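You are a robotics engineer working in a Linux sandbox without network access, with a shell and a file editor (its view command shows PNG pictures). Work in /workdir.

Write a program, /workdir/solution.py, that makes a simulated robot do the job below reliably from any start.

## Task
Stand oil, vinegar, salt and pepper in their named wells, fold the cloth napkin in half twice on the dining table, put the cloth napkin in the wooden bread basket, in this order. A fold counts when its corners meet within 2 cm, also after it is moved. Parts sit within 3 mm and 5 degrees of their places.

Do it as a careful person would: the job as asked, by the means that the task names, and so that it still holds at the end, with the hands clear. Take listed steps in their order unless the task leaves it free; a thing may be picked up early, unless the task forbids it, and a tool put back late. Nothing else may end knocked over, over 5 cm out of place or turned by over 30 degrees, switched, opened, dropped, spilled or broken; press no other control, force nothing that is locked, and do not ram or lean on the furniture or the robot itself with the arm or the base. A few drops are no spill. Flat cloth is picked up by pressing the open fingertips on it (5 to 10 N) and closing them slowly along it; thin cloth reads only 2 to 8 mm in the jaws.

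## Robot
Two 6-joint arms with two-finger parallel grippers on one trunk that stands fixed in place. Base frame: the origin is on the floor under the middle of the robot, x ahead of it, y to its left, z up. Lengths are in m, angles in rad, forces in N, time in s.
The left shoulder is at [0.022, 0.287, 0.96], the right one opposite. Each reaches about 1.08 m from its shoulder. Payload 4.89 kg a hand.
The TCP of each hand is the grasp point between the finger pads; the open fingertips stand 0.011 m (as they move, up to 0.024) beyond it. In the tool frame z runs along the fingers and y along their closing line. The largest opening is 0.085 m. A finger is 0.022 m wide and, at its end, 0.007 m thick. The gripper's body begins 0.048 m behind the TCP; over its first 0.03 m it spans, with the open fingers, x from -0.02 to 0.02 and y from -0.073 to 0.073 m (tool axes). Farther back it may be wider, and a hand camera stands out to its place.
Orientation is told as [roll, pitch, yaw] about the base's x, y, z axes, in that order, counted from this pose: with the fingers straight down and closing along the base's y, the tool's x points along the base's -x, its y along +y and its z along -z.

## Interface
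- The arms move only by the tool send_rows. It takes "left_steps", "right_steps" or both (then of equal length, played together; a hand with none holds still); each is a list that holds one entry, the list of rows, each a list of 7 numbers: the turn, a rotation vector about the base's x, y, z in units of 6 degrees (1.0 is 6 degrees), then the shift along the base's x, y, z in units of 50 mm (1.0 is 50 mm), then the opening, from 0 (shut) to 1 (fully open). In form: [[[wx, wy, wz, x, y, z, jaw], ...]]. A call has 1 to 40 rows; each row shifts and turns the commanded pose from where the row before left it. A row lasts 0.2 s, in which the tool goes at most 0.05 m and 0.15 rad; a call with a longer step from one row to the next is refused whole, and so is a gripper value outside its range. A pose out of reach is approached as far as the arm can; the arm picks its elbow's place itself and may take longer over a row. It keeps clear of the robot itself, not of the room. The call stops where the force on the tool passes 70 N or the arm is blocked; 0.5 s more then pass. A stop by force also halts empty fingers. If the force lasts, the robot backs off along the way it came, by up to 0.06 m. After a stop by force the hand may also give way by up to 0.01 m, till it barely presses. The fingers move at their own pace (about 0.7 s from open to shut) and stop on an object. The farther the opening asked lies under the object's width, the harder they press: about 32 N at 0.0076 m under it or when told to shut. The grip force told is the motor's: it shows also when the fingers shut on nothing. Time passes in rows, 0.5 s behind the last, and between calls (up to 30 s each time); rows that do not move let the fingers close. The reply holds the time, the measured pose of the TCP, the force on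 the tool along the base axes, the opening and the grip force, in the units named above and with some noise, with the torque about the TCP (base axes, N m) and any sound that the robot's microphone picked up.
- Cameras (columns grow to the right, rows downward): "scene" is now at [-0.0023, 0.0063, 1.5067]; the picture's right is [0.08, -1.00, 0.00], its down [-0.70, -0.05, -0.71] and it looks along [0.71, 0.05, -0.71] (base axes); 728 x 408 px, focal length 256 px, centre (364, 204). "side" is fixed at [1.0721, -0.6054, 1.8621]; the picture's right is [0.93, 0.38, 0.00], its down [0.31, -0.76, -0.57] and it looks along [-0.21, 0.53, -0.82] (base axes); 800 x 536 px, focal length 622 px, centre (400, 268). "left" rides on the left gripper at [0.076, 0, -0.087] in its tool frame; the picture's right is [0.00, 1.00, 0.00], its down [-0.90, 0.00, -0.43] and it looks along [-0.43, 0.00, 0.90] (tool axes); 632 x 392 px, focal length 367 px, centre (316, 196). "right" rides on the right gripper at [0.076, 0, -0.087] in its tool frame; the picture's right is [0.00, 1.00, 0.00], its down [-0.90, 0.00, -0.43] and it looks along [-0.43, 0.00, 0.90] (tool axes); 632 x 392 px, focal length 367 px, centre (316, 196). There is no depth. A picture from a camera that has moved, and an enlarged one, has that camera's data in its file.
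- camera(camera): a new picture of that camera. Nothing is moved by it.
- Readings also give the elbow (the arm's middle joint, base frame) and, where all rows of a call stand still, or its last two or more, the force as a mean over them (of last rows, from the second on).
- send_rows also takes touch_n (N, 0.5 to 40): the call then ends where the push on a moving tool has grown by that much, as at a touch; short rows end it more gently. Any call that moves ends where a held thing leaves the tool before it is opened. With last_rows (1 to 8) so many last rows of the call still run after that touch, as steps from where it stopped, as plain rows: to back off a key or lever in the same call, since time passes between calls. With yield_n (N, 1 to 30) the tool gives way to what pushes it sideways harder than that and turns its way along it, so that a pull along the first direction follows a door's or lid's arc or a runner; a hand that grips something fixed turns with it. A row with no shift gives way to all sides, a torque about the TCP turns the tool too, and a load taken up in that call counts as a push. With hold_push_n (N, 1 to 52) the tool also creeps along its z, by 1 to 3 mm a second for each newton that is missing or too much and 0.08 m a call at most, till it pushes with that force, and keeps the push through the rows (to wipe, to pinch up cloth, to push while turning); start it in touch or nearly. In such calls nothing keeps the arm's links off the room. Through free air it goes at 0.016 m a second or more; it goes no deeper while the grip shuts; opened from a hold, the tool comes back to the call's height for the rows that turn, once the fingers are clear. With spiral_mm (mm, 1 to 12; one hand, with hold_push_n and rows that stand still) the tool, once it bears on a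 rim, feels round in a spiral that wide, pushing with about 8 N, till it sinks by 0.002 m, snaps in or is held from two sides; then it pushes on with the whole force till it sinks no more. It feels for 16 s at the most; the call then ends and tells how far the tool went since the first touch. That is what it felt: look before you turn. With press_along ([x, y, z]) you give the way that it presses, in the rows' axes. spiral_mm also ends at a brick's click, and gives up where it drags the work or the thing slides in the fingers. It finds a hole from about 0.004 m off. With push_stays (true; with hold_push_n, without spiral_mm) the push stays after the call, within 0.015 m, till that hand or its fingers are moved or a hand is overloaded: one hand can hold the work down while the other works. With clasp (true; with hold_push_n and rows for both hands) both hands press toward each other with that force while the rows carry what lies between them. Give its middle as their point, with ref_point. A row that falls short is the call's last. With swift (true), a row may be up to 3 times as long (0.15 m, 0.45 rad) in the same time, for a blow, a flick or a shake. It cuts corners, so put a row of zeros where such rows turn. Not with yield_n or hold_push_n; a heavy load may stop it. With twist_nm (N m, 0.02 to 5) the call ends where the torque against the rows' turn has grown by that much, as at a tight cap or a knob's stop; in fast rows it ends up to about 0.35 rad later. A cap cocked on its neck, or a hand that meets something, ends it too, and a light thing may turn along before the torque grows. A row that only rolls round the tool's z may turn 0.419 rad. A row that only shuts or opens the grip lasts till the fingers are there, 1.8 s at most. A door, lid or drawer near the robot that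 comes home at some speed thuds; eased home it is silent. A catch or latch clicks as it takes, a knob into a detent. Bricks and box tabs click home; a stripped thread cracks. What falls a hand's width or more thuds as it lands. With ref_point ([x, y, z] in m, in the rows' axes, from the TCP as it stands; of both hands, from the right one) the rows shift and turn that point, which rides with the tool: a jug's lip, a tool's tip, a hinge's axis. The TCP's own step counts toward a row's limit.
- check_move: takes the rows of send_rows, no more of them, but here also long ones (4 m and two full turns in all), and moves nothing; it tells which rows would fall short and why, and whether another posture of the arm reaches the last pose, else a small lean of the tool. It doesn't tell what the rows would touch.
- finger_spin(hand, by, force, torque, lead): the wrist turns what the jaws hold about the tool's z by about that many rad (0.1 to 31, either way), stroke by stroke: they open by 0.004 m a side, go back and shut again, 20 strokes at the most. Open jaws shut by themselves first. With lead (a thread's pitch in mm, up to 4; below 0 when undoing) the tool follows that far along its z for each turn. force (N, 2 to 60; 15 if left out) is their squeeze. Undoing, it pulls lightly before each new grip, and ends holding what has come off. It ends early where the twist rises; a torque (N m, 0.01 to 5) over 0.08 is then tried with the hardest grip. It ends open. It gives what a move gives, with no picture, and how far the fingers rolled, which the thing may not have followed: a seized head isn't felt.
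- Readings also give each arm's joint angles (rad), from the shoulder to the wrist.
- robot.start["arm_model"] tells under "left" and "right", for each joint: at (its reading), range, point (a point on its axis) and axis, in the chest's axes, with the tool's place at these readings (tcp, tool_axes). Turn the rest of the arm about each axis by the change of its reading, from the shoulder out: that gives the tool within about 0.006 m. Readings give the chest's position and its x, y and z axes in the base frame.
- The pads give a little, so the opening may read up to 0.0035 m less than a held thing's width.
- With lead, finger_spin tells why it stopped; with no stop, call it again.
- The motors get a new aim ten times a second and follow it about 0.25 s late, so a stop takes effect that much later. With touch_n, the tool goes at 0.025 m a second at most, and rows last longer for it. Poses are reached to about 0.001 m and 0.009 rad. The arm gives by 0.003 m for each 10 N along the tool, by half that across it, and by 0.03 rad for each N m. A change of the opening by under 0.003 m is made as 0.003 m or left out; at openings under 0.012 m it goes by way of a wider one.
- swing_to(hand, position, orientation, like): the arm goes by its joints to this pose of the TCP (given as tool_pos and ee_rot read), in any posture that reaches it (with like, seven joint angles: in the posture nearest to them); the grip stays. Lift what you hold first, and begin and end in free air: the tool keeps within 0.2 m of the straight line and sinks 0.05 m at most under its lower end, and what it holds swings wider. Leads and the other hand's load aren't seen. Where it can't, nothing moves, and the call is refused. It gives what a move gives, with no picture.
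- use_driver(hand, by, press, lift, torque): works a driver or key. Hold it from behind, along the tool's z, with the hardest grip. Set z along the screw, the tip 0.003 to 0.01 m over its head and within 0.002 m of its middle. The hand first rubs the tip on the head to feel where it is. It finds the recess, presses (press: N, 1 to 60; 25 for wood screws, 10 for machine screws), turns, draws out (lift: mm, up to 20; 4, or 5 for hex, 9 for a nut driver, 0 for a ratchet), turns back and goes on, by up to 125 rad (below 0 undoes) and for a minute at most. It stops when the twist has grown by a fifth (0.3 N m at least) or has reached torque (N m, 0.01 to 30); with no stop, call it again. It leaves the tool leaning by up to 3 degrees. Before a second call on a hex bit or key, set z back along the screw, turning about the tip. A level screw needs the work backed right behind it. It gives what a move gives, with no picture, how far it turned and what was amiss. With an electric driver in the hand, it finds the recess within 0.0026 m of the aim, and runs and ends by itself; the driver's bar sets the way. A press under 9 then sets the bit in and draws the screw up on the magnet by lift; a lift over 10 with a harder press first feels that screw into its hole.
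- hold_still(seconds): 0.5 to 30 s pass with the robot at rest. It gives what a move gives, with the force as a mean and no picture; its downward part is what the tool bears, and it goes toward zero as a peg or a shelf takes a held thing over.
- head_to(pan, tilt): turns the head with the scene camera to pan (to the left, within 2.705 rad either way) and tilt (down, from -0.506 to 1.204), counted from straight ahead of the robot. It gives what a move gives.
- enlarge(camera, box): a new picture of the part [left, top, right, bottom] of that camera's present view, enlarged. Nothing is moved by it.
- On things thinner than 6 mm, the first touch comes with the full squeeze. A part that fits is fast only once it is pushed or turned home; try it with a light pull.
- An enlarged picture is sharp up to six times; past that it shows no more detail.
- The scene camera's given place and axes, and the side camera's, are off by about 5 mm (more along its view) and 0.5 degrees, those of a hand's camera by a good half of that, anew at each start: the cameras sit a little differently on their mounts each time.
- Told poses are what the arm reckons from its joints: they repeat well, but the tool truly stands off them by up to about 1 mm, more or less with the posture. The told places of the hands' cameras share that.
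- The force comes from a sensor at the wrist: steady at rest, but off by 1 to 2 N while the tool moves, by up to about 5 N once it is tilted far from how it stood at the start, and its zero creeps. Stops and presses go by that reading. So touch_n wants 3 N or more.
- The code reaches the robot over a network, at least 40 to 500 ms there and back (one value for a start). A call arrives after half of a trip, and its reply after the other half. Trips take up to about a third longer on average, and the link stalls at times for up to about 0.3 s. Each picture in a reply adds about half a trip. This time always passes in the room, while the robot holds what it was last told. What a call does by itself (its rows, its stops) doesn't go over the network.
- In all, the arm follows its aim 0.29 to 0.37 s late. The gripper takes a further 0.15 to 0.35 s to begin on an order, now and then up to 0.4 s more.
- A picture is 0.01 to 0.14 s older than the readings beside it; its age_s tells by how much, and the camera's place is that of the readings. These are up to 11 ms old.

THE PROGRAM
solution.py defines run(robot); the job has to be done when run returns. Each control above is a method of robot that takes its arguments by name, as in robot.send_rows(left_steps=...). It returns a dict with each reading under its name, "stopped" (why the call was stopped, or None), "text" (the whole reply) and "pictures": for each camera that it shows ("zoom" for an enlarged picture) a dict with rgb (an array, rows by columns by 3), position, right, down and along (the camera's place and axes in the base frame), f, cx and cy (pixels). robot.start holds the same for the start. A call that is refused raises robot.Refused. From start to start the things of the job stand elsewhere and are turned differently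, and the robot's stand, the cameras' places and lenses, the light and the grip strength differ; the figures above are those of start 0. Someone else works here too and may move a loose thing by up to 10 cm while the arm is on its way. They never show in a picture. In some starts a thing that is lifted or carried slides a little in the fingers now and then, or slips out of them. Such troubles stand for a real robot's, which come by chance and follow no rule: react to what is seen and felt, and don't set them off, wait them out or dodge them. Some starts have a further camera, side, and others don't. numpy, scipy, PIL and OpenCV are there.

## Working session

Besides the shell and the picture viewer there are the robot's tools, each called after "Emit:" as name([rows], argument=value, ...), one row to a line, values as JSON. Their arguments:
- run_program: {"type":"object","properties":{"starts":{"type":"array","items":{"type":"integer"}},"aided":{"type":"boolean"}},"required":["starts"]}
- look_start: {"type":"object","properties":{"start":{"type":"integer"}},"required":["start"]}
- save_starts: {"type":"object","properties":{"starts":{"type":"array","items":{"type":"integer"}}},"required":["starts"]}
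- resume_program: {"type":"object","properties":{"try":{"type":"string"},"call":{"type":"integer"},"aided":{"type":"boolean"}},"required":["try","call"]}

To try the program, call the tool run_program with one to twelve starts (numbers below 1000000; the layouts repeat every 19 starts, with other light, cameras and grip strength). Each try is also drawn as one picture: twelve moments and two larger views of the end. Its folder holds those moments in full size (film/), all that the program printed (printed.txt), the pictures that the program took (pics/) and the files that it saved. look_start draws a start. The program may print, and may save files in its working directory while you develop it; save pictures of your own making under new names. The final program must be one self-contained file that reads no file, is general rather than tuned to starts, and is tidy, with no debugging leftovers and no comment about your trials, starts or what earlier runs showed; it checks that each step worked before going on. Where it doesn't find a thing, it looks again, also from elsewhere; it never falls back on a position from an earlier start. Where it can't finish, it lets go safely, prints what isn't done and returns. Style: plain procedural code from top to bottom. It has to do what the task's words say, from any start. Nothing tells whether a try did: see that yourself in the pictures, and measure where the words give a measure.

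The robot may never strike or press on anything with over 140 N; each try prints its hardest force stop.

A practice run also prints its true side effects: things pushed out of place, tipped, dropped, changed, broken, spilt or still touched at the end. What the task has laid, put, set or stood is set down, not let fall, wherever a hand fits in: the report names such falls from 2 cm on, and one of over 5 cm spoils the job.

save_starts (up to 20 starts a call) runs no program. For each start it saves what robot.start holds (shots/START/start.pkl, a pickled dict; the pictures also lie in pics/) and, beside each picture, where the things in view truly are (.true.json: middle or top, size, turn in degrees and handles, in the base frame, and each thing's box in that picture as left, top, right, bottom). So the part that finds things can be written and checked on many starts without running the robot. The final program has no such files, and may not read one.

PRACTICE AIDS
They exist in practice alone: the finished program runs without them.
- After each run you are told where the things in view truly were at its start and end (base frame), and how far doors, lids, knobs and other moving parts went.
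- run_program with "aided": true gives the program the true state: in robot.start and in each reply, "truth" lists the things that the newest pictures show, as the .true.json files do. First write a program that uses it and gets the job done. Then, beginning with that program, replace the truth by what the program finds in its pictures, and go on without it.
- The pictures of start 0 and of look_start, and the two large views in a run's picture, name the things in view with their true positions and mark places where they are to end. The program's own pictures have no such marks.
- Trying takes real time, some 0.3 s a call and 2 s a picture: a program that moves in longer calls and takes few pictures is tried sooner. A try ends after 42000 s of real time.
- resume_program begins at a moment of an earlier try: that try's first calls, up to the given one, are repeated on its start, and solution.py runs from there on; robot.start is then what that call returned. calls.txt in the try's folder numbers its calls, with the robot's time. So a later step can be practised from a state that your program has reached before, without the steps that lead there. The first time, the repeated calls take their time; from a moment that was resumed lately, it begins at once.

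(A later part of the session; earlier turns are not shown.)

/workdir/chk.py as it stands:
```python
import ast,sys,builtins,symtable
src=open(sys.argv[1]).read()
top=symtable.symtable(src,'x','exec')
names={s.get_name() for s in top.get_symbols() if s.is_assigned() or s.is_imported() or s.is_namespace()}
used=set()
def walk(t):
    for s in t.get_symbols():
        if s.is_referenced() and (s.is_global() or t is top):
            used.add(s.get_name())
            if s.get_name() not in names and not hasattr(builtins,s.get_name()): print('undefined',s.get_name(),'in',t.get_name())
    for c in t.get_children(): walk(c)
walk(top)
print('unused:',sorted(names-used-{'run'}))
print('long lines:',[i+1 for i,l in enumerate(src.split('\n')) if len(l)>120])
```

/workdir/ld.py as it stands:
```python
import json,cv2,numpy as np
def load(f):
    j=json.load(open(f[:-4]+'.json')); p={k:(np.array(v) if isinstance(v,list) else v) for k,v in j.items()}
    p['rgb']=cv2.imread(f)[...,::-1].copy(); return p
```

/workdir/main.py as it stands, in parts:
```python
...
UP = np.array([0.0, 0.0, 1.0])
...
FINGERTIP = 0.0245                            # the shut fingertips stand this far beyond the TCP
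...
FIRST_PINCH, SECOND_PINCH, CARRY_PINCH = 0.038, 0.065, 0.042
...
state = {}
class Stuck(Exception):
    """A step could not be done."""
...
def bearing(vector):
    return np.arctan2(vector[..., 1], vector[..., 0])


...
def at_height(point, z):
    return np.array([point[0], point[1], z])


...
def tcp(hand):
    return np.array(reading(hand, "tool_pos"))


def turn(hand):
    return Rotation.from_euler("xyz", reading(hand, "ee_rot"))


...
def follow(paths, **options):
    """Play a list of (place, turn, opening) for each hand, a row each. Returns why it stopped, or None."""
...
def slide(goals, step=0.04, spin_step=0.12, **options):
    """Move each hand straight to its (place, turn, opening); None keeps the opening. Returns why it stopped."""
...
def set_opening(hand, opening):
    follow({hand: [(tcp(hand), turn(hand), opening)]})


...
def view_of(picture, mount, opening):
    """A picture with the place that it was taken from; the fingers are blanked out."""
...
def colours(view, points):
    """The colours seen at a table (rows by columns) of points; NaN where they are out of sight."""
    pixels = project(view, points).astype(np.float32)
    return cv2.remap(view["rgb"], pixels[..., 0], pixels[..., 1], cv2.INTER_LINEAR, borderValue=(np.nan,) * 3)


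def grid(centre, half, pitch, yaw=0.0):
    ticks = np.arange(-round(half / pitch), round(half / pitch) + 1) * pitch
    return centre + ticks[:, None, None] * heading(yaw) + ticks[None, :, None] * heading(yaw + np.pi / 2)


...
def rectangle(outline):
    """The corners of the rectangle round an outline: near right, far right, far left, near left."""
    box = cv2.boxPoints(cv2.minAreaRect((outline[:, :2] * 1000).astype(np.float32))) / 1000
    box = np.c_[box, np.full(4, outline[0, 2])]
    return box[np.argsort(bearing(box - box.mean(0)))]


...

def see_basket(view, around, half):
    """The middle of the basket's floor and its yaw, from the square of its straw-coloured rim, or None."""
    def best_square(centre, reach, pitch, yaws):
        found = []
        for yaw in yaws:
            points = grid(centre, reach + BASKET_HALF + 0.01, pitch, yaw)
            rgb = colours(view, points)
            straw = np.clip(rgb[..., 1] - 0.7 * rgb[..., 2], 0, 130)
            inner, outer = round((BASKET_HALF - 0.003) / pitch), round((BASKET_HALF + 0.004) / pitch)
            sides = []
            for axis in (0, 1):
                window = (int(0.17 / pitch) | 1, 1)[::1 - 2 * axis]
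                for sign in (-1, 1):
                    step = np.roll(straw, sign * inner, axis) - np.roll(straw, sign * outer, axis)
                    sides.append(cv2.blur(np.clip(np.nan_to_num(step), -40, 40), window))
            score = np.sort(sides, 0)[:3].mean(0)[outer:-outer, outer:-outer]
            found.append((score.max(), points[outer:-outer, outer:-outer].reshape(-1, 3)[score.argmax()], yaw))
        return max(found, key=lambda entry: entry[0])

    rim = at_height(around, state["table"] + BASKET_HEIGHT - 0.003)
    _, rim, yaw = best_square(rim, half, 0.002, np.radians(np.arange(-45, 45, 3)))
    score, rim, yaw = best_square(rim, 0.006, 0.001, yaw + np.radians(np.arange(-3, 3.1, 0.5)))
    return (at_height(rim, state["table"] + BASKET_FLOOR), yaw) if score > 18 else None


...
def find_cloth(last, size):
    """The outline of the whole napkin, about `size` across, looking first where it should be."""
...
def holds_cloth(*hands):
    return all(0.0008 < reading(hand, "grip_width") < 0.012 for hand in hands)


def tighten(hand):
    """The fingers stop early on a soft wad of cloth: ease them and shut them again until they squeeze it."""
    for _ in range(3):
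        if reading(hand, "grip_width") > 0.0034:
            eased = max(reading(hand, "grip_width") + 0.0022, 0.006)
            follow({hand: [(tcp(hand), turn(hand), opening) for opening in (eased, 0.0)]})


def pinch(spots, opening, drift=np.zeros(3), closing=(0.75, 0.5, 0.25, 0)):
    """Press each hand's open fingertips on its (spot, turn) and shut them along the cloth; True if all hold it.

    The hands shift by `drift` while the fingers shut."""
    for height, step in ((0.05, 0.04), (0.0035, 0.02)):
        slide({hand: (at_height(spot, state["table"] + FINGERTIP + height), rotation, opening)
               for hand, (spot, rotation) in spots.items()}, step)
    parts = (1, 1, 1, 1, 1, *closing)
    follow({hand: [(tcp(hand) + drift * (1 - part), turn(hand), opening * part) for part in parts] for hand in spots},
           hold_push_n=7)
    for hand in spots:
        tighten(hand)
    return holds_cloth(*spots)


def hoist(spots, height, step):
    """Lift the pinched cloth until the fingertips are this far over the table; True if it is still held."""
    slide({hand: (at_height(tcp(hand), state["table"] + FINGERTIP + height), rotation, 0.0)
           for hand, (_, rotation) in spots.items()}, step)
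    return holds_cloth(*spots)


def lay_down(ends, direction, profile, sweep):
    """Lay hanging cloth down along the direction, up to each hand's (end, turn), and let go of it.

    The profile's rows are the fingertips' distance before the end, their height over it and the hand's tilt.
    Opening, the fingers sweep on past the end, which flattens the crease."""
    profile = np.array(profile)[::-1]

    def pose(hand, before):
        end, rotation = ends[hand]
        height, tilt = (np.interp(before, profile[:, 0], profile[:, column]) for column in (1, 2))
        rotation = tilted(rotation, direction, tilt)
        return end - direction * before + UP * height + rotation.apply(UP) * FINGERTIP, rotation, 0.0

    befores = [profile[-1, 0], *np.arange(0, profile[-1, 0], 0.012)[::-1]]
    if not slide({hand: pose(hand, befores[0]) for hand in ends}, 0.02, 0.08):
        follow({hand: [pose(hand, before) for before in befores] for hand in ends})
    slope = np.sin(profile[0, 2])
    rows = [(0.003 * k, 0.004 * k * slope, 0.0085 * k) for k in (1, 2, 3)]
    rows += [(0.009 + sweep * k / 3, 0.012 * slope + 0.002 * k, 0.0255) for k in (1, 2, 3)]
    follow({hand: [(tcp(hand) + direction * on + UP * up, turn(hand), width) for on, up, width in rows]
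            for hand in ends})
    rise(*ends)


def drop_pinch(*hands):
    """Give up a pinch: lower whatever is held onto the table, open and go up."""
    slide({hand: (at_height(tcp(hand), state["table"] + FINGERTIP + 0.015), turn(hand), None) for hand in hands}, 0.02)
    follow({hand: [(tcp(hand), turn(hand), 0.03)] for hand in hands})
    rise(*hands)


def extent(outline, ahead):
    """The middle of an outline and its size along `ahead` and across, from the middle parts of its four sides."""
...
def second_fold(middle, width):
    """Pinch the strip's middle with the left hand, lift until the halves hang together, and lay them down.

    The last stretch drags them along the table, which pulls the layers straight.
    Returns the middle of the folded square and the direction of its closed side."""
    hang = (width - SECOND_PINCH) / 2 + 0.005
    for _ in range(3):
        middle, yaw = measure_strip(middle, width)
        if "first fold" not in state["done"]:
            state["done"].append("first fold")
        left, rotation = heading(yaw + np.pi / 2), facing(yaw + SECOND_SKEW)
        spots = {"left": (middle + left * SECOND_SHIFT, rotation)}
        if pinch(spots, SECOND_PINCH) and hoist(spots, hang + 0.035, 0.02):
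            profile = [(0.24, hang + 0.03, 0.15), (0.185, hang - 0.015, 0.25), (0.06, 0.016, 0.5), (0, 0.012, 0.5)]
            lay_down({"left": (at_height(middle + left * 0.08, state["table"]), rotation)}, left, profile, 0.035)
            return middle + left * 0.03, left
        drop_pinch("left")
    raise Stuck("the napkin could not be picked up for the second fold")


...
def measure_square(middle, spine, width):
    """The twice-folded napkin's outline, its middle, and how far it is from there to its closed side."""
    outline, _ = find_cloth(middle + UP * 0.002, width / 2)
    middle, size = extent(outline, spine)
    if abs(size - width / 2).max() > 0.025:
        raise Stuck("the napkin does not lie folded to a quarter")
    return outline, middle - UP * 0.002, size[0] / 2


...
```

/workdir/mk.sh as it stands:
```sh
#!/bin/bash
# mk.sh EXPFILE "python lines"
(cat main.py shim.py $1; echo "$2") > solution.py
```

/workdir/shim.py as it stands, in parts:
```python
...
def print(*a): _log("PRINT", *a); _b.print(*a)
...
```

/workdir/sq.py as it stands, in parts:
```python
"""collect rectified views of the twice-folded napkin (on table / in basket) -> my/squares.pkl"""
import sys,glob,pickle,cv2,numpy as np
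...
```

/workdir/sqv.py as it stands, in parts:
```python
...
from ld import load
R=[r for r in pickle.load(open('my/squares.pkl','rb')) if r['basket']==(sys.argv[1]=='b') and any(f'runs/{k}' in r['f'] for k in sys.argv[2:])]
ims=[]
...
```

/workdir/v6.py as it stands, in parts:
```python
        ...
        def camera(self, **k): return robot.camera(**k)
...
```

View /workdir/my/a.png

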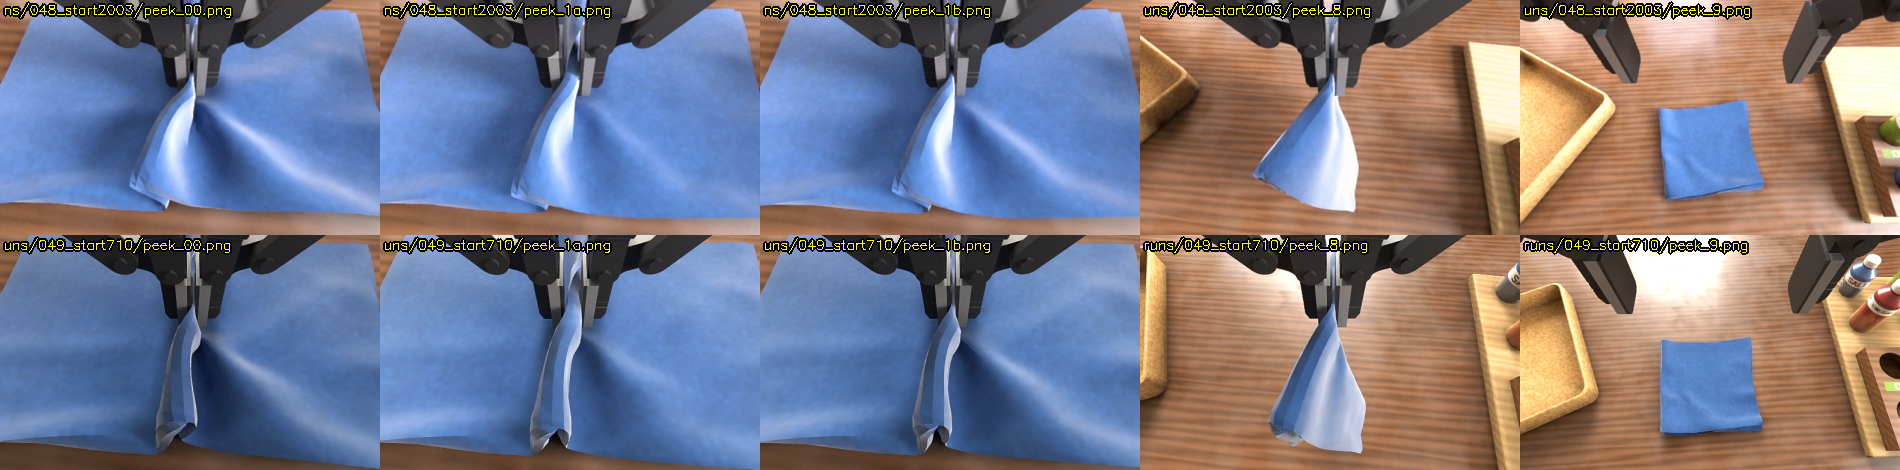

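```bash
cd /workdir && python3 - <<'EOF'
s=open('main.py').read()
s=s.replace('''def pinch(spots, opening, drift''','''def regrip(hand):
    """Ease the fingers once, which frees a kink caught at a fingertip before it can grow into a pleat."""
    for opening in (0.009, 0.0):
        set_opening(hand, opening)
    tighten(hand)
    return holds_cloth(hand)


def pinch(spots, opening, drift''')
s=s.replace('''if pinch(spots, SECOND_PINCH) and hoist(spots''','''if pinch(spots, SECOND_PINCH) and regrip("left") and hoist(spots''')
s=s.replace('''        follow({hand: [pose(hand, before) for before in befores] for hand in ends})
''','''        follow({hand: [pose(hand, before) for before in befores] for hand in ends})
    if holds_cloth(*ends) and any(tcp(hand)[2] > pose(hand, 0)[0][2] + 0.02 for hand in ends):
        return drop_pinch(*ends)
''')
s=s.replace('''    slide({hand: (at_height(tcp(hand), state["table"] + FINGERTIP + 0.015), turn(hand), None) for hand in hands}, 0.02)
''','''    low = state["table"] + FINGERTIP + 0.015
    slide({hand: (at_height(tcp(hand), low), turn(hand), None) for hand in hands}, 0.005, touch_n=8)
''')
open('main.py','w').write(s)
EOF
python3 chk.py main.py; cat > sqf.py <<'EOF'
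import sys,pickle,cv2,numpy as np
from main import *
from ld import load
R=[r for r in pickle.load(open('my/squares.pkl','rb')) if any(f'runs/{k}' in r['f'] for k in sys.argv[1:])]
out=[]
for r in R:
    v=view_of(load(r['f']),np.zeros(6),.085); box=rectangle(r['outline']); y=bearing(box[1]+box[2]-box[0]-box[3])
    L=np.log(colours(v,grid(box.mean(0),.056,.001,y)).mean(-1)+10)
    row=[]
    for s1,s2 in ((1,2.5),(1.3,2.2)):
        D=(cv2.GaussianBlur(L,(0,0),s1)-cv2.GaussianBlur(L,(0,0),s2)); row+= [np.percentile(abs(D),p)*1000 for p in (50,95,98)]
    G=np.hypot(*np.gradient(cv2.GaussianBlur(L,(0,0),1.2))); row+=[np.percentile(G,p)*1000 for p in (50,95,98)]
    out.append((r['basket'],row,r['f'][5:].replace('_start',':').replace('/pics/',':')[:-9]))
for b in (False,True):
    print('basket' if b else 'table',sum(o[0]==b for o in out))
    for o in sorted([o for o in out if o[0]==b],key=lambda o:-o[1][2])[:8]: print(o[2],np.round(o[1],1))
EOF
python3 sqf.py 036 037 040
```

```text
unused: []
long lines: []
table 36
037:710:074 [  7.3  63.3 107.8   4.4  39.   65.8   9.8  56.1 107.3]
040:2003:394 [ 7.4 53.4 80.7  4.5 33.1 49.   9.8 62.7 89.6]
040:2010:216 [ 6.9 27.  38.8  4.2 16.4 23.7  8.  47.1 60.8]
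036:1016:324 [ 7.1 24.6 32.4  4.3 14.9 19.6  8.3 36.4 48.5]
036:1015:260 [ 7.  20.7 25.   4.2 12.4 14.9  9.9 26.4 33.2]
040:2007:218 [ 6.7 20.  24.8  4.  12.1 15.   7.7 21.1 27.1]
040:2002:214 [ 6.9 20.2 24.1  4.1 12.2 14.5  7.5 17.5 21.1]
040:2004:216 [ 6.8 20.1 24.1  4.1 12.1 14.5  7.5 15.8 18.4]
basket 36
037:710:125 [ 10.   97.6 139.7   6.1  59.5  85.   13.4  86.4 139.6]
040:2003:405 [  8.1  88.4 120.1   4.9  54.5  73.   11.3  88.9 133.5]
040:2010:229 [ 7.5 34.4 58.   4.5 21.1 35.7  9.8 54.1 83.2]
036:1007:226 [ 5.9 23.5 38.3  3.6 14.5 23.5  7.2 28.1 46.5]
037:716:124 [ 7.9 27.8 36.2  4.8 16.9 22.2 16.7 42.2 49.4]
037:706:124 [ 7.5 24.  34.1  4.5 14.4 20.7  9.3 26.3 41. ]
036:1012:227 [ 8.  26.3 34.   4.8 15.7 20.7  9.9 28.2 37.2]
040:2002:225 [ 7.9 25.2 33.3  4.7 15.2 20.3  9.2 25.9 37.2]
```

```bash
cd /workdir && python3 - <<'EOF'
s=open('main.py').read()
s=s.replace('''def see_basket(view, around, half):''','''def pleated(view, outline):
    """Whether sharp creases cross the top of the twice-folded napkin."""
    box = rectangle(outline)
    light = np.log(colours(view, grid(box.mean(0), 0.056, 0.001, bearing(box[1] - box[0]))).mean(-1) + 10)
    detail = cv2.GaussianBlur(light, (0, 0), 1) - cv2.GaussianBlur(light, (0, 0), 2.5)
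    return np.percentile(abs(detail), 98) > 0.068


def see_basket(view, around, half):''')
s=s.replace('''    outline, _ = find_cloth(middle + UP * 0.002, width / 2)
    middle, size = extent(outline, spine)
    if abs(size - width / 2).max() > 0.025:
        raise Stuck("the napkin does not lie folded to a quarter")''','''    outline, view = find_cloth(middle + UP * 0.002, width / 2)
    middle, size = extent(outline, spine)
    if abs(size - width / 2).max() > 0.025 or pleated(view, outline):
        raise Stuck("the napkin does not lie smoothly folded to a quarter")''')
open('main.py','w').write(s)
EOF
python3 chk.py main.py; cat > expe.py <<'EOF'
def _setup(n):
    global stand_bottles
    stand_bottles = lambda workplace: {}
_rg = regrip
def _lshot(tag):
    im = np.array(state["robot"].camera(camera="left")["pictures"]["left"]["rgb"], np.uint8)[::-1, ::-1, ::-1]; cv2.imwrite(f"peek_{tag}.png", im)
def regrip(hand):
    _lshot("0_a"); r = _rg(hand); _lshot("1_b"); return r
EOF
cat > g.py <<'EOF'
"""g.py RUNS: corner offsets (u ahead, v toward spine) from FR, of NR NL FL, on the table and in the basket"""
import sys,glob,re,ast,numpy as np
T={'2':[], '3':[]}
for d in [d for r in sys.argv[1:] for d in sorted(glob.glob(f'runs/{r}_*'))]:
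    L=open(d+'/log.txt').read().split('\n'); out=d[5:]; yaw={}
    for l in L:
        m=re.search(r'measure_strip.*\], ([-\d.]+)\)',l)
        if m: yaw['2']=float(m.group(1))
        m=re.search(r'find_basket.*\], ([-\d.]+)\)',l)
        if m: yaw['3']=float(m.group(1))
    for k in '23':
        g=[l for l in L if l.startswith('GAP '+k)]
        if not g: continue
        c=np.array(ast.literal_eval(g[0].split(' C ')[1])); y=yaw[k]; q=(c-c[1])[:,:2]@np.array([[np.cos(y),np.sin(y)],[-np.sin(y),np.cos(y)]]).T*1000
        M=max(np.linalg.norm(a-b) for a in c for b in c)*1000
        out+=' | '+' '.join('%3d,%3d'%tuple(q[i].round()) for i in (0,3,2))+' M%3d'%round(M)
        if M<28: T[k].append([*q[[0,3,2]].ravel(),M])
    print(out,[l[6:40] for l in L if l.startswith(('PRINT','EXC')) and 'All done' not in l] or '')
for k in '23':
    if T[k]: print(k,len(T[k]),'mean',np.mean(T[k],0).round(1),'sd',np.std(T[k],0).round(1))
EOF
python3 g.py 036; python3 g.py 037 | tail -2; ./mk.sh expe.py ""
```

```text
unused: []
long lines: []
036_start1007 |   5, -4   2,  5   6,  3 M 10 |   3, -6   3,  2   6,  0 M  8 
036_start1008 |   4, -6   1,  2   2,  1 M  8 |   5, -9   5, -2   0,-16 M 16 
036_start1009 |   6, -4  -5,  0  -1,  0 M 11 |   5, -4  -9,  0  -4, -3 M 14 
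036_start1010 |   2, -5   0,  5   2,  4 M 11 |   2, -7  -5, -2 -13,-11 M 17 
036_start1011 |   2, -5  -2,  4   2,  4 M 10 |   2, -9   3,  4   2,-11 M 15 
036_start1012 |   4, -4   1,  6   8, 12 M 17 |   5, -4 -12,  0  -6,  1 M 17 
036_start1013 |   5, -8  -2,  0   5,  8 M 16 |   5, -6  -6, -3  -5, -2 M 11 
036_start1014 |   4, -7  -1,  1   2,  1 M  9 |   4, -5  -5, -1 -10, -7 M 14 
036_start1015 |   0, -6  -3, 20   4, 27 M 33 |   1, -6  -3,  1  -5, -6 M 10 
036_start1016 |  10, -1   3,  6   6,  4 M 11 |   3, -6  -4,  1  -2, -4 M 10 
036_start1017 |   3, -4  -4,  4  -2,  2 M 11 |   1, -6  -3,  6 -24,  2 M 26 
036_start1023 |   3, -4  -8,  1  -4,  1 M 12 |   4, -6  -2,  1  -4,-14 M 16 
2 11 mean [ 4.3 -4.8 -1.3  3.1  2.5  3.7 11.4] sd [2.1 1.7 3.1 2.3 3.5 3.4 2.6]
3 12 mean [ 3.4 -6.2 -3.   0.6 -5.3 -5.9 14.7] sd [1.5 1.5 4.6 2.6 7.4 5.7 4.7]
2 11 mean [ 3.9 -5.5  0.5  4.7  4.2  4.3 11.5] sd [1.7 1.3 3.9 0.8 3.6 1.2 1.5]
3 10 mean [ 3.9 -5.2  2.   5.7  2.1  0.9 12.7] sd [1.4 1.4 5.8 3.  5.8 2.4 2.6]
```

Emit:
run_program(starts=[817,818,819,820,821,822,824,825,826,827,828,829], aided=true)

```text
start 817: the program ran to its end; ended at 139 s after 66 calls; force stops 0; side effects: none; picture: runs/050_start817/film.png
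truly, at the start (base frame, m): oil cruet middle [0.925, -0.285, 0.816], turned 0.0 degrees; vinegar cruet middle [0.85, -0.195, 0.816], turned 0.0 degrees; salt cellar middle [0.925, -0.195, 0.803], turned 0.0 degrees; pepper pot middle [0.85, -0.285, 0.803], turned 0.0 degrees; cloth napkin middle [0.821, 0.051, 0.751], its own corners [[0.686, -0.125, 0.751], [0.985, -0.085, 0.751], [0.952, 0.217, 0.751], [0.651, 0.177, 0.751]], 100% lying open; dining table top [1.0, 0.05, 0.75], turned 0.0 degrees; wooden bread basket top [0.824, 0.378, 0.754], turned -54.0 degrees; cruet stand middle [0.72, -0.24, 0.779], turned -90.0 degrees; cruet board middle [0.8, -0.24, 0.758], turned -90.0 degrees
truly, at the end (base frame, m): oil cruet middle [0.925, -0.285, 0.816], turned 0.0 degrees; vinegar cruet middle [0.85, -0.195, 0.816], turned 0.0 degrees; salt cellar middle [0.925, -0.195, 0.803], turned 0.0 degrees; pepper pot middle [0.85, -0.285, 0.803], turned 0.0 degrees; cloth napkin middle [0.83, 0.371, 0.758], its own corners [[0.937, 0.354, 0.755], [0.929, 0.359, 0.759], [0.936, 0.35, 0.755], [0.927, 0.356, 0.756]], 26% lying open; dining table top [1.0, 0.05, 0.75], turned 0.0 degrees; wooden bread basket top [0.824, 0.378, 0.754], turned -54.0 degrees; cruet stand middle [0.72, -0.24, 0.779], turned -90.0 degrees; wooden bread basket middle [0.824, 0.378, 0.77], turned -54.0 degrees; cruet board middle [0.8, -0.24, 0.758], turned -90.0 degrees
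truly, parts that move: green mailer right front ear turns from 90 (shut) to 0 (open) degrees: -0 at the start, -0 to -0 on the way, -0 at the end; green mailer front wall turns from 90 (shut) to 0 (open) degrees: 0 at the start, 0 to 0 on the way, 0 at the end; green mailer left front ear turns from 90 (shut) to 0 (open) degrees: -0 at the start, -0 to -0 on the way, -0 at the end
Not done: oil, vinegar, salt, pepper

start 818: the program ran to its end; ended at 142 s after 69 calls; force stops 0; side effects: none; picture: runs/050_start818/film.png
truly, at the start (base frame, m): oil cruet middle [0.925, -0.285, 0.816], turned 0.0 degrees; vinegar cruet middle [0.85, -0.195, 0.816], turned 0.0 degrees; salt cellar middle [0.925, -0.195, 0.803], turned 0.0 degrees; pepper pot middle [0.85, -0.285, 0.803], turned 0.0 degrees; cloth napkin middle [0.821, 0.051, 0.751], its own corners [[0.686, -0.125, 0.751], [0.985, -0.085, 0.751], [0.952, 0.217, 0.751], [0.651, 0.177, 0.751]], 100% lying open; dining table top [1.0, 0.05, 0.75], turned 0.0 degrees; wooden bread basket top [0.828, 0.387, 0.754], turned -104.0 degrees; cruet stand middle [0.72, -0.24, 0.779], turned -90.0 degrees; wooden bread basket middle [0.828, 0.387, 0.77], turned -104.0 degrees
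truly, at the end (base frame, m): oil cruet middle [0.925, -0.285, 0.816], turned 0.0 degrees; vinegar cruet middle [0.85, -0.195, 0.816], turned 0.0 degrees; salt cellar middle [0.925, -0.195, 0.803], turned 0.0 degrees; pepper pot middle [0.85, -0.285, 0.803], turned 0.0 degrees; cloth napkin middle [0.829, 0.38, 0.758], its own corners [[0.882, 0.283, 0.755], [0.881, 0.29, 0.759], [0.882, 0.292, 0.755], [0.88, 0.295, 0.755]], 25% lying open; dining table top [1.0, 0.05, 0.75], turned 0.0 degrees; wooden bread basket top [0.828, 0.387, 0.754], turned -104.0 degrees; cruet stand middle [0.72, -0.24, 0.779], turned -90.0 degrees; wooden bread basket middle [0.828, 0.387, 0.77], turned -104.0 degrees; cruet board middle [0.8, -0.24, 0.758], turned -90.0 degrees
truly, parts that move: green mailer right front ear turns from 90 (shut) to 0 (open) degrees: -0 at the start, -0 to -0 on the way, -0 at the end; green mailer front wall turns from 90 (shut) to 0 (open) degrees: 0 at the start, 0 to 0 on the way, 0 at the end; green mailer left front ear turns from 90 (shut) to 0 (open) degrees: -0 at the start, -0 to -0 on the way, -0 at the end
Not done: oil, vinegar, salt, pepper

start 819: the program ran to its end; ended at 135 s after 65 calls; force stops 0; side effects: none; picture: runs/050_start819/film.png
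truly, at the start (base frame, m): oil cruet middle [0.925, -0.285, 0.816], turned 0.0 degrees; vinegar cruet middle [0.85, -0.195, 0.816], turned 0.0 degrees; salt cellar middle [0.925, -0.195, 0.803], turned 0.0 degrees; pepper pot middle [0.85, -0.285, 0.803], turned 0.0 degrees; cloth napkin middle [0.821, 0.051, 0.751], its own corners [[0.686, -0.125, 0.751], [0.985, -0.085, 0.751], [0.952, 0.217, 0.751], [0.651, 0.177, 0.751]], 100% lying open; dining table top [1.0, 0.05, 0.75], turned 0.0 degrees; wooden bread basket top [0.8, 0.367, 0.754], turned -72.0 degrees; cruet stand middle [0.72, -0.24, 0.779], turned -90.0 degrees; cruet board middle [0.8, -0.24, 0.758], turned -90.0 degrees
truly, at the end (base frame, m): oil cruet middle [0.925, -0.285, 0.816], turned 0.0 degrees; vinegar cruet middle [0.85, -0.195, 0.816], turned 0.0 degrees; salt cellar middle [0.925, -0.195, 0.803], turned 0.0 degrees; pepper pot middle [0.85, -0.285, 0.803], turned 0.0 degrees; cloth napkin middle [0.812, 0.349, 0.757], its own corners [[0.912, 0.31, 0.756], [0.907, 0.321, 0.76], [0.91, 0.303, 0.755], [0.907, 0.307, 0.756]], 27% lying open; dining table top [1.0, 0.05, 0.75], turned 0.0 degrees; wooden bread basket top [0.8, 0.367, 0.754], turned -72.0 degrees; cruet stand middle [0.72, -0.24, 0.779], turned -90.0 degrees; wooden bread basket middle [0.8, 0.367, 0.77], turned -72.0 degrees; cruet board middle [0.8, -0.24, 0.758], turned -90.0 degrees
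truly, parts that move: green mailer right front ear turns from 90 (shut) to 0 (open) degrees: -0 at the start, -0 to -0 on the way, -0 at the end; green mailer front wall turns from 90 (shut) to 0 (open) degrees: 0 at the start, 0 to 0 on the way, 0 at the end; green mailer left front ear turns from 90 (shut) to 0 (open) degrees: -0 at the start, -0 to -0 on the way, -0 at the end
Not done: oil, vinegar, salt, pepper

start 820: the program ran to its end; ended at 132 s after 68 calls; force stops 0; side effects: none; picture: runs/050_start820/film.png
truly, at the start (base frame, m): oil cruet middle [0.925, -0.285, 0.816], turned 0.0 degrees; vinegar cruet middle [0.85, -0.195, 0.816], turned 0.0 degrees; salt cellar middle [0.925, -0.195, 0.803], turned 0.0 degrees; pepper pot middle [0.85, -0.285, 0.803], turned 0.0 degrees; cloth napkin middle [0.821, 0.051, 0.751], its own corners [[0.686, -0.125, 0.751], [0.985, -0.085, 0.751], [0.952, 0.217, 0.751], [0.651, 0.177, 0.751]], 100% lying open; dining table top [1.0, 0.05, 0.75], turned 0.0 degrees; wooden bread basket top [0.808, 0.389, 0.754], turned -73.0 degrees; wooden bread basket middle [0.808, 0.389, 0.77], turned -73.0 degrees; cruet stand middle [0.72, -0.24, 0.779], turned -90.0 degrees; cruet board middle [0.8, -0.24, 0.758], turned -90.0 degrees
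truly, at the end (base frame, m): oil cruet middle [0.925, -0.285, 0.816], turned 0.0 degrees; vinegar cruet middle [0.85, -0.195, 0.816], turned 0.0 degrees; salt cellar middle [0.925, -0.195, 0.803], turned 0.0 degrees; pepper pot middle [0.85, -0.285, 0.803], turned 0.0 degrees; cloth napkin middle [0.816, 0.379, 0.758], its own corners [[0.915, 0.33, 0.755], [0.911, 0.335, 0.759], [0.911, 0.338, 0.755], [0.907, 0.344, 0.756]], 25% lying open; dining table top [1.0, 0.05, 0.75], turned 0.0 degrees; wooden bread basket top [0.808, 0.389, 0.754], turned -73.0 degrees; cruet stand middle [0.72, -0.24, 0.779], turned -90.0 degrees; wooden bread basket middle [0.808, 0.389, 0.77], turned -73.0 degrees; cruet board middle [0.8, -0.24, 0.758], turned -90.0 degrees
truly, parts that move: green mailer right front ear turns from 90 (shut) to 0 (open) degrees: -0 at the start, -0 to -0 on the way, -0 at the end; green mailer front wall turns from 90 (shut) to 0 (open) degrees: 0 at the start, 0 to 0 on the way, 0 at the end; green mailer left front ear turns from 90 (shut) to 0 (open) degrees: -0 at the start, -0 to -0 on the way, -0 at the end
Not done: oil, vinegar, salt, pepper

start 821: the program ran to its end; ended at 137 s after 68 calls; force stops 0; side effects: none; picture: runs/050_start821/film.png
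truly, at the start (base frame, m): oil cruet middle [0.925, -0.285, 0.816], turned 0.0 degrees; vinegar cruet middle [0.85, -0.195, 0.816], turned 0.0 degrees; salt cellar middle [0.925, -0.195, 0.803], turned 0.0 degrees; pepper pot middle [0.85, -0.285, 0.803], turned 0.0 degrees; cloth napkin middle [0.821, 0.051, 0.751], its own corners [[0.686, -0.125, 0.751], [0.985, -0.085, 0.751], [0.952, 0.217, 0.751], [0.651, 0.177, 0.751]], 100% lying open; dining table top [1.0, 0.05, 0.75], turned 0.0 degrees; wooden bread basket top [0.771, 0.339, 0.754], turned -75.0 degrees; cruet stand middle [0.72, -0.24, 0.779], turned -90.0 degrees; cruet board middle [0.8, -0.24, 0.758], turned -90.0 degrees
truly, at the end (base frame, m): oil cruet middle [0.925, -0.285, 0.816], turned 0.0 degrees; vinegar cruet middle [0.85, -0.195, 0.816], turned 0.0 degrees; salt cellar middle [0.925, -0.195, 0.803], turned 0.0 degrees; pepper pot middle [0.85, -0.285, 0.803], turned 0.0 degrees; cloth napkin middle [0.775, 0.334, 0.758], its own corners [[0.868, 0.28, 0.756], [0.863, 0.285, 0.759], [0.866, 0.281, 0.755], [0.863, 0.283, 0.756]], 25% lying open; dining table top [1.0, 0.05, 0.75], turned 0.0 degrees; wooden bread basket top [0.771, 0.339, 0.754], turned -75.0 degrees; cruet stand middle [0.72, -0.24, 0.779], turned -90.0 degrees; wooden bread basket middle [0.771, 0.339, 0.77], turned -75.0 degrees; cruet board middle [0.8, -0.24, 0.758], turned -90.0 degrees
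truly, parts that move: green mailer right front ear turns from 90 (shut) to 0 (open) degrees: -0 at the start, -0 to -0 on the way, -0 at the end; green mailer front wall turns from 90 (shut) to 0 (open) degrees: 0 at the start, 0 to 0 on the way, 0 at the end; green mailer left front ear turns from 90 (shut) to 0 (open) degrees: -0 at the start, -0 to -0 on the way, -0 at the end
Not done: oil, vinegar, salt, pepper

start 822: the program ran to its end; ended at 156 s after 66 calls; force stops 0; side effects: none; picture: runs/050_start822/film.png
truly, at the start (base frame, m): oil cruet middle [0.925, -0.285, 0.816], turned 0.0 degrees; vinegar cruet middle [0.85, -0.195, 0.816], turned 0.0 degrees; salt cellar middle [0.925, -0.195, 0.803], turned 0.0 degrees; pepper pot middle [0.85, -0.285, 0.803], turned 0.0 degrees; cloth napkin middle [0.821, 0.051, 0.751], its own corners [[0.686, -0.125, 0.751], [0.985, -0.085, 0.751], [0.952, 0.217, 0.751], [0.651, 0.177, 0.751]], 100% lying open; dining table top [1.0, 0.05, 0.75], turned 0.0 degrees; wooden bread basket top [0.789, 0.403, 0.754], turned -66.0 degrees; cruet stand middle [0.72, -0.24, 0.779], turned -90.0 degrees
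truly, at the end (base frame, m): oil cruet middle [0.925, -0.285, 0.816], turned 0.0 degrees; vinegar cruet middle [0.85, -0.195, 0.816], turned 0.0 degrees; salt cellar middle [0.925, -0.195, 0.803], turned 0.0 degrees; pepper pot middle [0.85, -0.285, 0.803], turned 0.0 degrees; cloth napkin middle [0.798, 0.392, 0.758], its own corners [[0.898, 0.354, 0.756], [0.892, 0.359, 0.759], [0.897, 0.347, 0.756], [0.892, 0.36, 0.756]], 26% lying open; dining table top [1.0, 0.05, 0.75], turned 0.0 degrees; wooden bread basket top [0.789, 0.403, 0.754], turned -66.0 degrees; cruet stand middle [0.72, -0.24, 0.779], turned -90.0 degrees; wooden bread basket middle [0.789, 0.403, 0.77], turned -66.0 degrees; cruet board middle [0.8, -0.24, 0.758], turned -90.0 degrees
truly, parts that move: green mailer right front ear turns from 90 (shut) to 0 (open) degrees: -0 at the start, -0 to -0 on the way, -0 at the end; green mailer front wall turns from 90 (shut) to 0 (open) degrees: 0 at the start, 0 to 0 on the way, 0 at the end; green mailer left front ear turns from 90 (shut) to 0 (open) degrees: -0 at the start, -0 to -0 on the way, -0 at the end
Not done: oil, vinegar, salt, pepper

start 824: the program ran to its end; ended at 132 s after 68 calls; force stops 0; side effects: none; picture: runs/050_start824/film.png
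truly, at the start (base frame, m): oil cruet middle [0.925, -0.285, 0.816], turned 0.0 degrees; vinegar cruet middle [0.85, -0.195, 0.816], turned 0.0 degrees; salt cellar middle [0.925, -0.195, 0.803], turned 0.0 degrees; pepper pot middle [0.85, -0.285, 0.803], turned 0.0 degrees; cloth napkin middle [0.821, 0.051, 0.751], its own corners [[0.686, -0.125, 0.751], [0.985, -0.085, 0.751], [0.952, 0.217, 0.751], [0.651, 0.177, 0.751]], 100% lying open; dining table top [1.0, 0.05, 0.75], turned 0.0 degrees; wooden bread basket top [0.778, 0.388, 0.754], turned -64.0 degrees; cruet stand middle [0.72, -0.24, 0.779], turned -90.0 degrees; cruet board middle [0.8, -0.24, 0.758], turned -90.0 degrees; wooden bread basket middle [0.778, 0.388, 0.77], turned -64.0 degrees
truly, at the end (base frame, m): oil cruet middle [0.925, -0.285, 0.816], turned 0.0 degrees; vinegar cruet middle [0.85, -0.195, 0.816], turned 0.0 degrees; salt cellar middle [0.925, -0.195, 0.803], turned 0.0 degrees; pepper pot middle [0.85, -0.285, 0.803], turned 0.0 degrees; cloth napkin middle [0.789, 0.377, 0.758], its own corners [[0.892, 0.349, 0.755], [0.887, 0.352, 0.759], [0.894, 0.356, 0.755], [0.888, 0.356, 0.756]], 26% lying open; dining table top [1.0, 0.05, 0.75], turned 0.0 degrees; wooden bread basket top [0.778, 0.388, 0.754], turned -64.0 degrees; wooden bread basket middle [0.778, 0.388, 0.77], turned -64.0 degrees; cruet stand middle [0.72, -0.24, 0.779], turned -90.0 degrees; cruet board middle [0.8, -0.24, 0.758], turned -90.0 degrees
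truly, parts that move: green mailer right front ear turns from 90 (shut) to 0 (open) degrees: -0 at the start, -0 to -0 on the way, -0 at the end; green mailer front wall turns from 90 (shut) to 0 (open) degrees: 0 at the start, 0 to 0 on the way, 0 at the end; green mailer left front ear turns from 90 (shut) to 0 (open) degrees: -0 at the start, -0 to -0 on the way, -0 at the end
Not done: oil, vinegar, salt, pepper

start 825: the program ran to its end; ended at 138 s after 68 calls; force stops 0; side effects: none; picture: runs/050_start825/film.png
truly, at the start (base frame, m): oil cruet middle [0.925, -0.285, 0.816], turned 0.0 degrees; vinegar cruet middle [0.85, -0.195, 0.816], turned 0.0 degrees; salt cellar middle [0.925, -0.195, 0.803], turned 0.0 degrees; pepper pot middle [0.85, -0.285, 0.803], turned 0.0 degrees; cloth napkin middle [0.821, 0.051, 0.751], its own corners [[0.686, -0.125, 0.751], [0.985, -0.085, 0.751], [0.952, 0.217, 0.751], [0.651, 0.177, 0.751]], 100% lying open; dining table top [1.0, 0.05, 0.75], turned 0.0 degrees; wooden bread basket top [0.781, 0.388, 0.754], turned -119.0 degrees; cruet stand middle [0.72, -0.24, 0.779], turned -90.0 degrees; cruet board middle [0.8, -0.24, 0.758], turned -90.0 degrees
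truly, at the end (base frame, m): oil cruet middle [0.925, -0.285, 0.816], turned 0.0 degrees; vinegar cruet middle [0.85, -0.195, 0.816], turned 0.0 degrees; salt cellar middle [0.925, -0.195, 0.803], turned 0.0 degrees; pepper pot middle [0.85, -0.285, 0.803], turned 0.0 degrees; cloth napkin middle [0.777, 0.377, 0.757], its own corners [[0.812, 0.274, 0.756], [0.831, 0.286, 0.758], [0.819, 0.279, 0.755], [0.823, 0.288, 0.756]], 27% lying open; dining table top [1.0, 0.05, 0.75], turned 0.0 degrees; wooden bread basket top [0.781, 0.388, 0.754], turned -119.0 degrees; wooden bread basket middle [0.781, 0.388, 0.77], turned -119.0 degrees; cruet stand middle [0.72, -0.24, 0.779], turned -90.0 degrees; cruet board middle [0.8, -0.24, 0.758], turned -90.0 degrees
truly, parts that move: green mailer right front ear turns from 90 (shut) to 0 (open) degrees: -0 at the start, -0 to -0 on the way, -0 at the end; green mailer front wall turns from 90 (shut) to 0 (open) degrees: 0 at the start, 0 to 0 on the way, 0 at the end; green mailer left front ear turns from 90 (shut) to 0 (open) degrees: -0 at the start, -0 to -0 on the way, -0 at the end
Not done: oil, vinegar, salt, pepper

start 826: the program ran to its end; ended at 129 s after 65 calls; force stops 0; side effects: none; picture: runs/050_start826/film.png
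truly, at the start (base frame, m): oil cruet middle [0.925, -0.285, 0.816], turned 0.0 degrees; vinegar cruet middle [0.85, -0.195, 0.816], turned 0.0 degrees; salt cellar middle [0.925, -0.195, 0.803], turned 0.0 degrees; pepper pot middle [0.85, -0.285, 0.803], turned 0.0 degrees; cloth napkin middle [0.821, 0.051, 0.751], its own corners [[0.686, -0.125, 0.751], [0.985, -0.085, 0.751], [0.952, 0.217, 0.751], [0.651, 0.177, 0.751]], 100% lying open; dining table top [1.0, 0.05, 0.75], turned 0.0 degrees; wooden bread basket top [0.773, 0.377, 0.754], turned -112.0 degrees; cruet stand middle [0.72, -0.24, 0.779], turned -90.0 degrees; cruet board middle [0.8, -0.24, 0.758], turned -90.0 degrees
truly, at the end (base frame, m): oil cruet middle [0.925, -0.285, 0.816], turned 0.0 degrees; vinegar cruet middle [0.85, -0.195, 0.816], turned 0.0 degrees; salt cellar middle [0.925, -0.195, 0.803], turned 0.0 degrees; pepper pot middle [0.85, -0.285, 0.803], turned 0.0 degrees; cloth napkin middle [0.773, 0.371, 0.758], its own corners [[0.816, 0.269, 0.755], [0.815, 0.275, 0.759], [0.816, 0.279, 0.755], [0.815, 0.282, 0.756]], 25% lying open; dining table top [1.0, 0.05, 0.75], turned 0.0 degrees; wooden bread basket top [0.773, 0.377, 0.754], turned -112.0 degrees; wooden bread basket middle [0.773, 0.377, 0.77], turned -112.0 degrees; cruet stand middle [0.72, -0.24, 0.779], turned -90.0 degrees; cruet board middle [0.8, -0.24, 0.758], turned -90.0 degrees
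truly, parts that move: green mailer right front ear turns from 90 (shut) to 0 (open) degrees: -0 at the start, -0 to -0 on the way, -0 at the end; green mailer front wall turns from 90 (shut) to 0 (open) degrees: 0 at the start, 0 to 0 on the way, 0 at the end; green mailer left front ear turns from 90 (shut) to 0 (open) degrees: -0 at the start, -0 to -0 on the way, -0 at the end
Not done: oil, vinegar, salt, pepper

start 827: the program ran to its end; ended at 161 s after 66 calls; force stops 0; side effects: none; picture: runs/050_start827/film.png
truly, at the start (base frame, m): oil cruet middle [0.925, -0.285, 0.816], turned 0.0 degrees; vinegar cruet middle [0.85, -0.195, 0.816], turned 0.0 degrees; salt cellar middle [0.925, -0.195, 0.803], turned 0.0 degrees; pepper pot middle [0.85, -0.285, 0.803], turned 0.0 degrees; cloth napkin middle [0.821, 0.051, 0.751], its own corners [[0.686, -0.125, 0.751], [0.985, -0.085, 0.751], [0.952, 0.217, 0.751], [0.651, 0.177, 0.751]], 100% lying open; dining table top [1.0, 0.05, 0.75], turned 0.0 degrees; wooden bread basket top [0.746, 0.381, 0.754], turned -83.0 degrees; cruet stand middle [0.72, -0.24, 0.779], turned -90.0 degrees; cruet board middle [0.8, -0.24, 0.758], turned -90.0 degrees; wooden bread basket middle [0.746, 0.381, 0.77], turned -83.0 degrees
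truly, at the end (base frame, m): oil cruet middle [0.925, -0.285, 0.816], turned 0.0 degrees; vinegar cruet middle [0.85, -0.195, 0.816], turned 0.0 degrees; salt cellar middle [0.925, -0.195, 0.803], turned 0.0 degrees; pepper pot middle [0.85, -0.285, 0.803], turned 0.0 degrees; cloth napkin middle [0.749, 0.375, 0.758], its own corners [[0.838, 0.31, 0.755], [0.833, 0.315, 0.759], [0.834, 0.316, 0.755], [0.833, 0.32, 0.756]], 26% lying open; dining table top [1.0, 0.05, 0.75], turned 0.0 degrees; wooden bread basket top [0.746, 0.381, 0.754], turned -83.0 degrees; wooden bread basket middle [0.746, 0.381, 0.77], turned -83.0 degrees; cruet stand middle [0.72, -0.24, 0.779], turned -90.0 degrees; cruet board middle [0.8, -0.24, 0.758], turned -90.0 degrees
truly, parts that move: green mailer right front ear turns from 90 (shut) to 0 (open) degrees: -0 at the start, -0 to -0 on the way, -0 at the end; green mailer front wall turns from 90 (shut) to 0 (open) degrees: 0 at the start, 0 to 0 on the way, 0 at the end; green mailer left front ear turns from 90 (shut) to 0 (open) degrees: -0 at the start, -0 to -0 on the way, -0 at the end
Not done: oil, vinegar, salt, pepper

start 828: the program ran to its end; ended at 158 s after 67 calls; force stops 0; side effects: none; picture: runs/050_start828/film.png
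truly, at the start (base frame, m): oil cruet middle [0.925, -0.285, 0.816], turned 0.0 degrees; vinegar cruet middle [0.85, -0.195, 0.816], turned 0.0 degrees; salt cellar middle [0.925, -0.195, 0.803], turned 0.0 degrees; pepper pot middle [0.85, -0.285, 0.803], turned 0.0 degrees; cloth napkin middle [0.821, 0.051, 0.751], its own corners [[0.686, -0.125, 0.751], [0.985, -0.085, 0.751], [0.952, 0.217, 0.751], [0.651, 0.177, 0.751]], 100% lying open; dining table top [1.0, 0.05, 0.75], turned 0.0 degrees; wooden bread basket top [0.82, 0.366, 0.754], turned -85.0 degrees; cruet stand middle [0.72, -0.24, 0.779], turned -90.0 degrees; cruet board middle [0.8, -0.24, 0.758], turned -90.0 degrees
truly, at the end (base frame, m): oil cruet middle [0.925, -0.285, 0.816], turned 0.0 degrees; vinegar cruet middle [0.85, -0.195, 0.816], turned 0.0 degrees; salt cellar middle [0.925, -0.195, 0.803], turned 0.0 degrees; pepper pot middle [0.85, -0.285, 0.803], turned 0.0 degrees; cloth napkin middle [0.826, 0.349, 0.757], its own corners [[0.905, 0.275, 0.755], [0.916, 0.302, 0.758], [0.916, 0.29, 0.755], [0.911, 0.294, 0.756]], 27% lying open; dining table top [1.0, 0.05, 0.75], turned 0.0 degrees; wooden bread basket top [0.82, 0.366, 0.754], turned -85.0 degrees; cruet stand middle [0.72, -0.24, 0.779], turned -90.0 degrees; wooden bread basket middle [0.82, 0.366, 0.77], turned -85.0 degrees; cruet board middle [0.8, -0.24, 0.758], turned -90.0 degrees
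truly, parts that move: green mailer right front ear turns from 90 (shut) to 0 (open) degrees: -0 at the start, -0 to -0 on the way, -0 at the end; green mailer front wall turns from 90 (shut) to 0 (open) degrees: 0 at the start, 0 to 0 on the way, 0 at the end; green mailer left front ear turns from 90 (shut) to 0 (open) degrees: -0 at the start, -0 to -0 on the way, -0 at the end
Not done: oil, vinegar, salt, pepper

start 829: the program ran to its end; ended at 144 s after 68 calls; force stops 0; side effects: none; picture: runs/050_start829/film.png
truly, at the start (base frame, m): oil cruet middle [0.925, -0.285, 0.816], turned 0.0 degrees; vinegar cruet middle [0.85, -0.195, 0.816], turned 0.0 degrees; salt cellar middle [0.925, -0.195, 0.803], turned 0.0 degrees; pepper pot middle [0.85, -0.285, 0.803], turned 0.0 degrees; cloth napkin middle [0.821, 0.051, 0.751], its own corners [[0.686, -0.125, 0.751], [0.985, -0.085, 0.751], [0.952, 0.217, 0.751], [0.651, 0.177, 0.751]], 100% lying open; dining table top [1.0, 0.05, 0.75], turned 0.0 degrees; wooden bread basket top [0.751, 0.364, 0.754], turned -91.0 degrees; cruet stand middle [0.72, -0.24, 0.779], turned -90.0 degrees; cruet board middle [0.8, -0.24, 0.758], turned -90.0 degrees
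truly, at the end (base frame, m): oil cruet middle [0.925, -0.285, 0.816], turned 0.0 degrees; vinegar cruet middle [0.85, -0.195, 0.816], turned 0.0 degrees; salt cellar middle [0.925, -0.195, 0.803], turned 0.0 degrees; pepper pot middle [0.85, -0.285, 0.803], turned 0.0 degrees; cloth napkin middle [0.752, 0.358, 0.758], its own corners [[0.816, 0.273, 0.755], [0.807, 0.277, 0.759], [0.822, 0.278, 0.755], [0.817, 0.279, 0.756]], 25% lying open; dining table top [1.0, 0.05, 0.75], turned 0.0 degrees; wooden bread basket top [0.751, 0.364, 0.754], turned -91.0 degrees; wooden bread basket middle [0.751, 0.364, 0.77], turned -91.0 degrees; cruet stand middle [0.72, -0.24, 0.779], turned -90.0 degrees; cruet board middle [0.8, -0.24, 0.758], turned -90.0 degrees
truly, parts that move: green mailer right front ear turns from 90 (shut) to 0 (open) degrees: -0 at the start, -0 to -0 on the way, -0 at the end; green mailer front wall turns from 90 (shut) to 0 (open) degrees: 0 at the start, 0 to 0 on the way, 0 at the end; green mailer left front ear turns from 90 (shut) to 0 (open) degrees: -0 at the start, -0 to -0 on the way, -0 at the end
Not done: oil, vinegar, salt, pepper
```

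```bash
cd /workdir && cp my/main_040.py solution.py && python3 g.py 050
```

```text
050_start817 |   2, -6   0,  4   4,  4 M 10 |   3, -9  -3, -1   0,-11 M 12 ['Not done: oil, vinegar, salt, pepp']
050_start818 |   3, -4  -3,  5   2,  6 M 11 |   3, -7  -2,  5   0,  2 M 12 ['Not done: oil, vinegar, salt, pepp']
050_start819 |   3, -5   0,  4   3,  2 M 10 |   1,-12  -4,-13  -3,-18 M 19 ['Not done: oil, vinegar, salt, pepp']
050_start820 |   2, -5  -6,  3  -3,  1 M 11 |   2, -6  -1, 10   1,  3 M 16 ['Not done: oil, vinegar, salt, pepp']
050_start821 |   3, -5   2,  5   5,  5 M 10 |   4, -6  -1, -2   2, -5 M  8 ['Not done: oil, vinegar, salt, pepp']
050_start822 |   2, -6  -1,  3   1,  2 M 10 |   4, -7   0,  1   0,-13 M 14 ['Not done: oil, vinegar, salt, pepp']
050_start824 |   3, -5   0,  4   4,  3 M 10 |   3, -5   3,  3   8,  1 M  9 ['Not done: oil, vinegar, salt, pepp']
050_start825 | -13,-16  -3,  9   5, 10 M 31 | -11,-20  -8, -2  -7,-12 M 23 ['Not done: oil, vinegar, salt, pepp']
050_start826 |   2, -5  -6,  5  -3,  3 M 13 |   3, -5  -3,  7  -1,  4 M 13 ['Not done: oil, vinegar, salt, pepp']
050_start827 |   3, -6   1,  5   5,  5 M 12 |   4, -6   1,  5   1,  1 M 11 ['Not done: oil, vinegar, salt, pepp']
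050_start828 | -14,-16  -2,  7   5,  7 M 31 | -13,-26  -6, -8  -1,-12 M 29 ['Not done: oil, vinegar, salt, pepp']
050_start829 |   7, -7  12,  4  17,  6 M 18 |   9, -4  10,  2  15,  1 M 16 ['Not done: oil, vinegar, salt, pepp']
2 10 mean [ 3.3 -5.7 -0.   4.1  3.5  3.5 11.6] sd [1.4 0.7 4.6 0.8 5.2 1.6 2.4]
3 11 mean [ 2.4 -7.8 -0.8  1.2  1.6 -4.3 13.9] sd [4.6 4.3 4.3 5.8 5.5 7.5 4.1]
```

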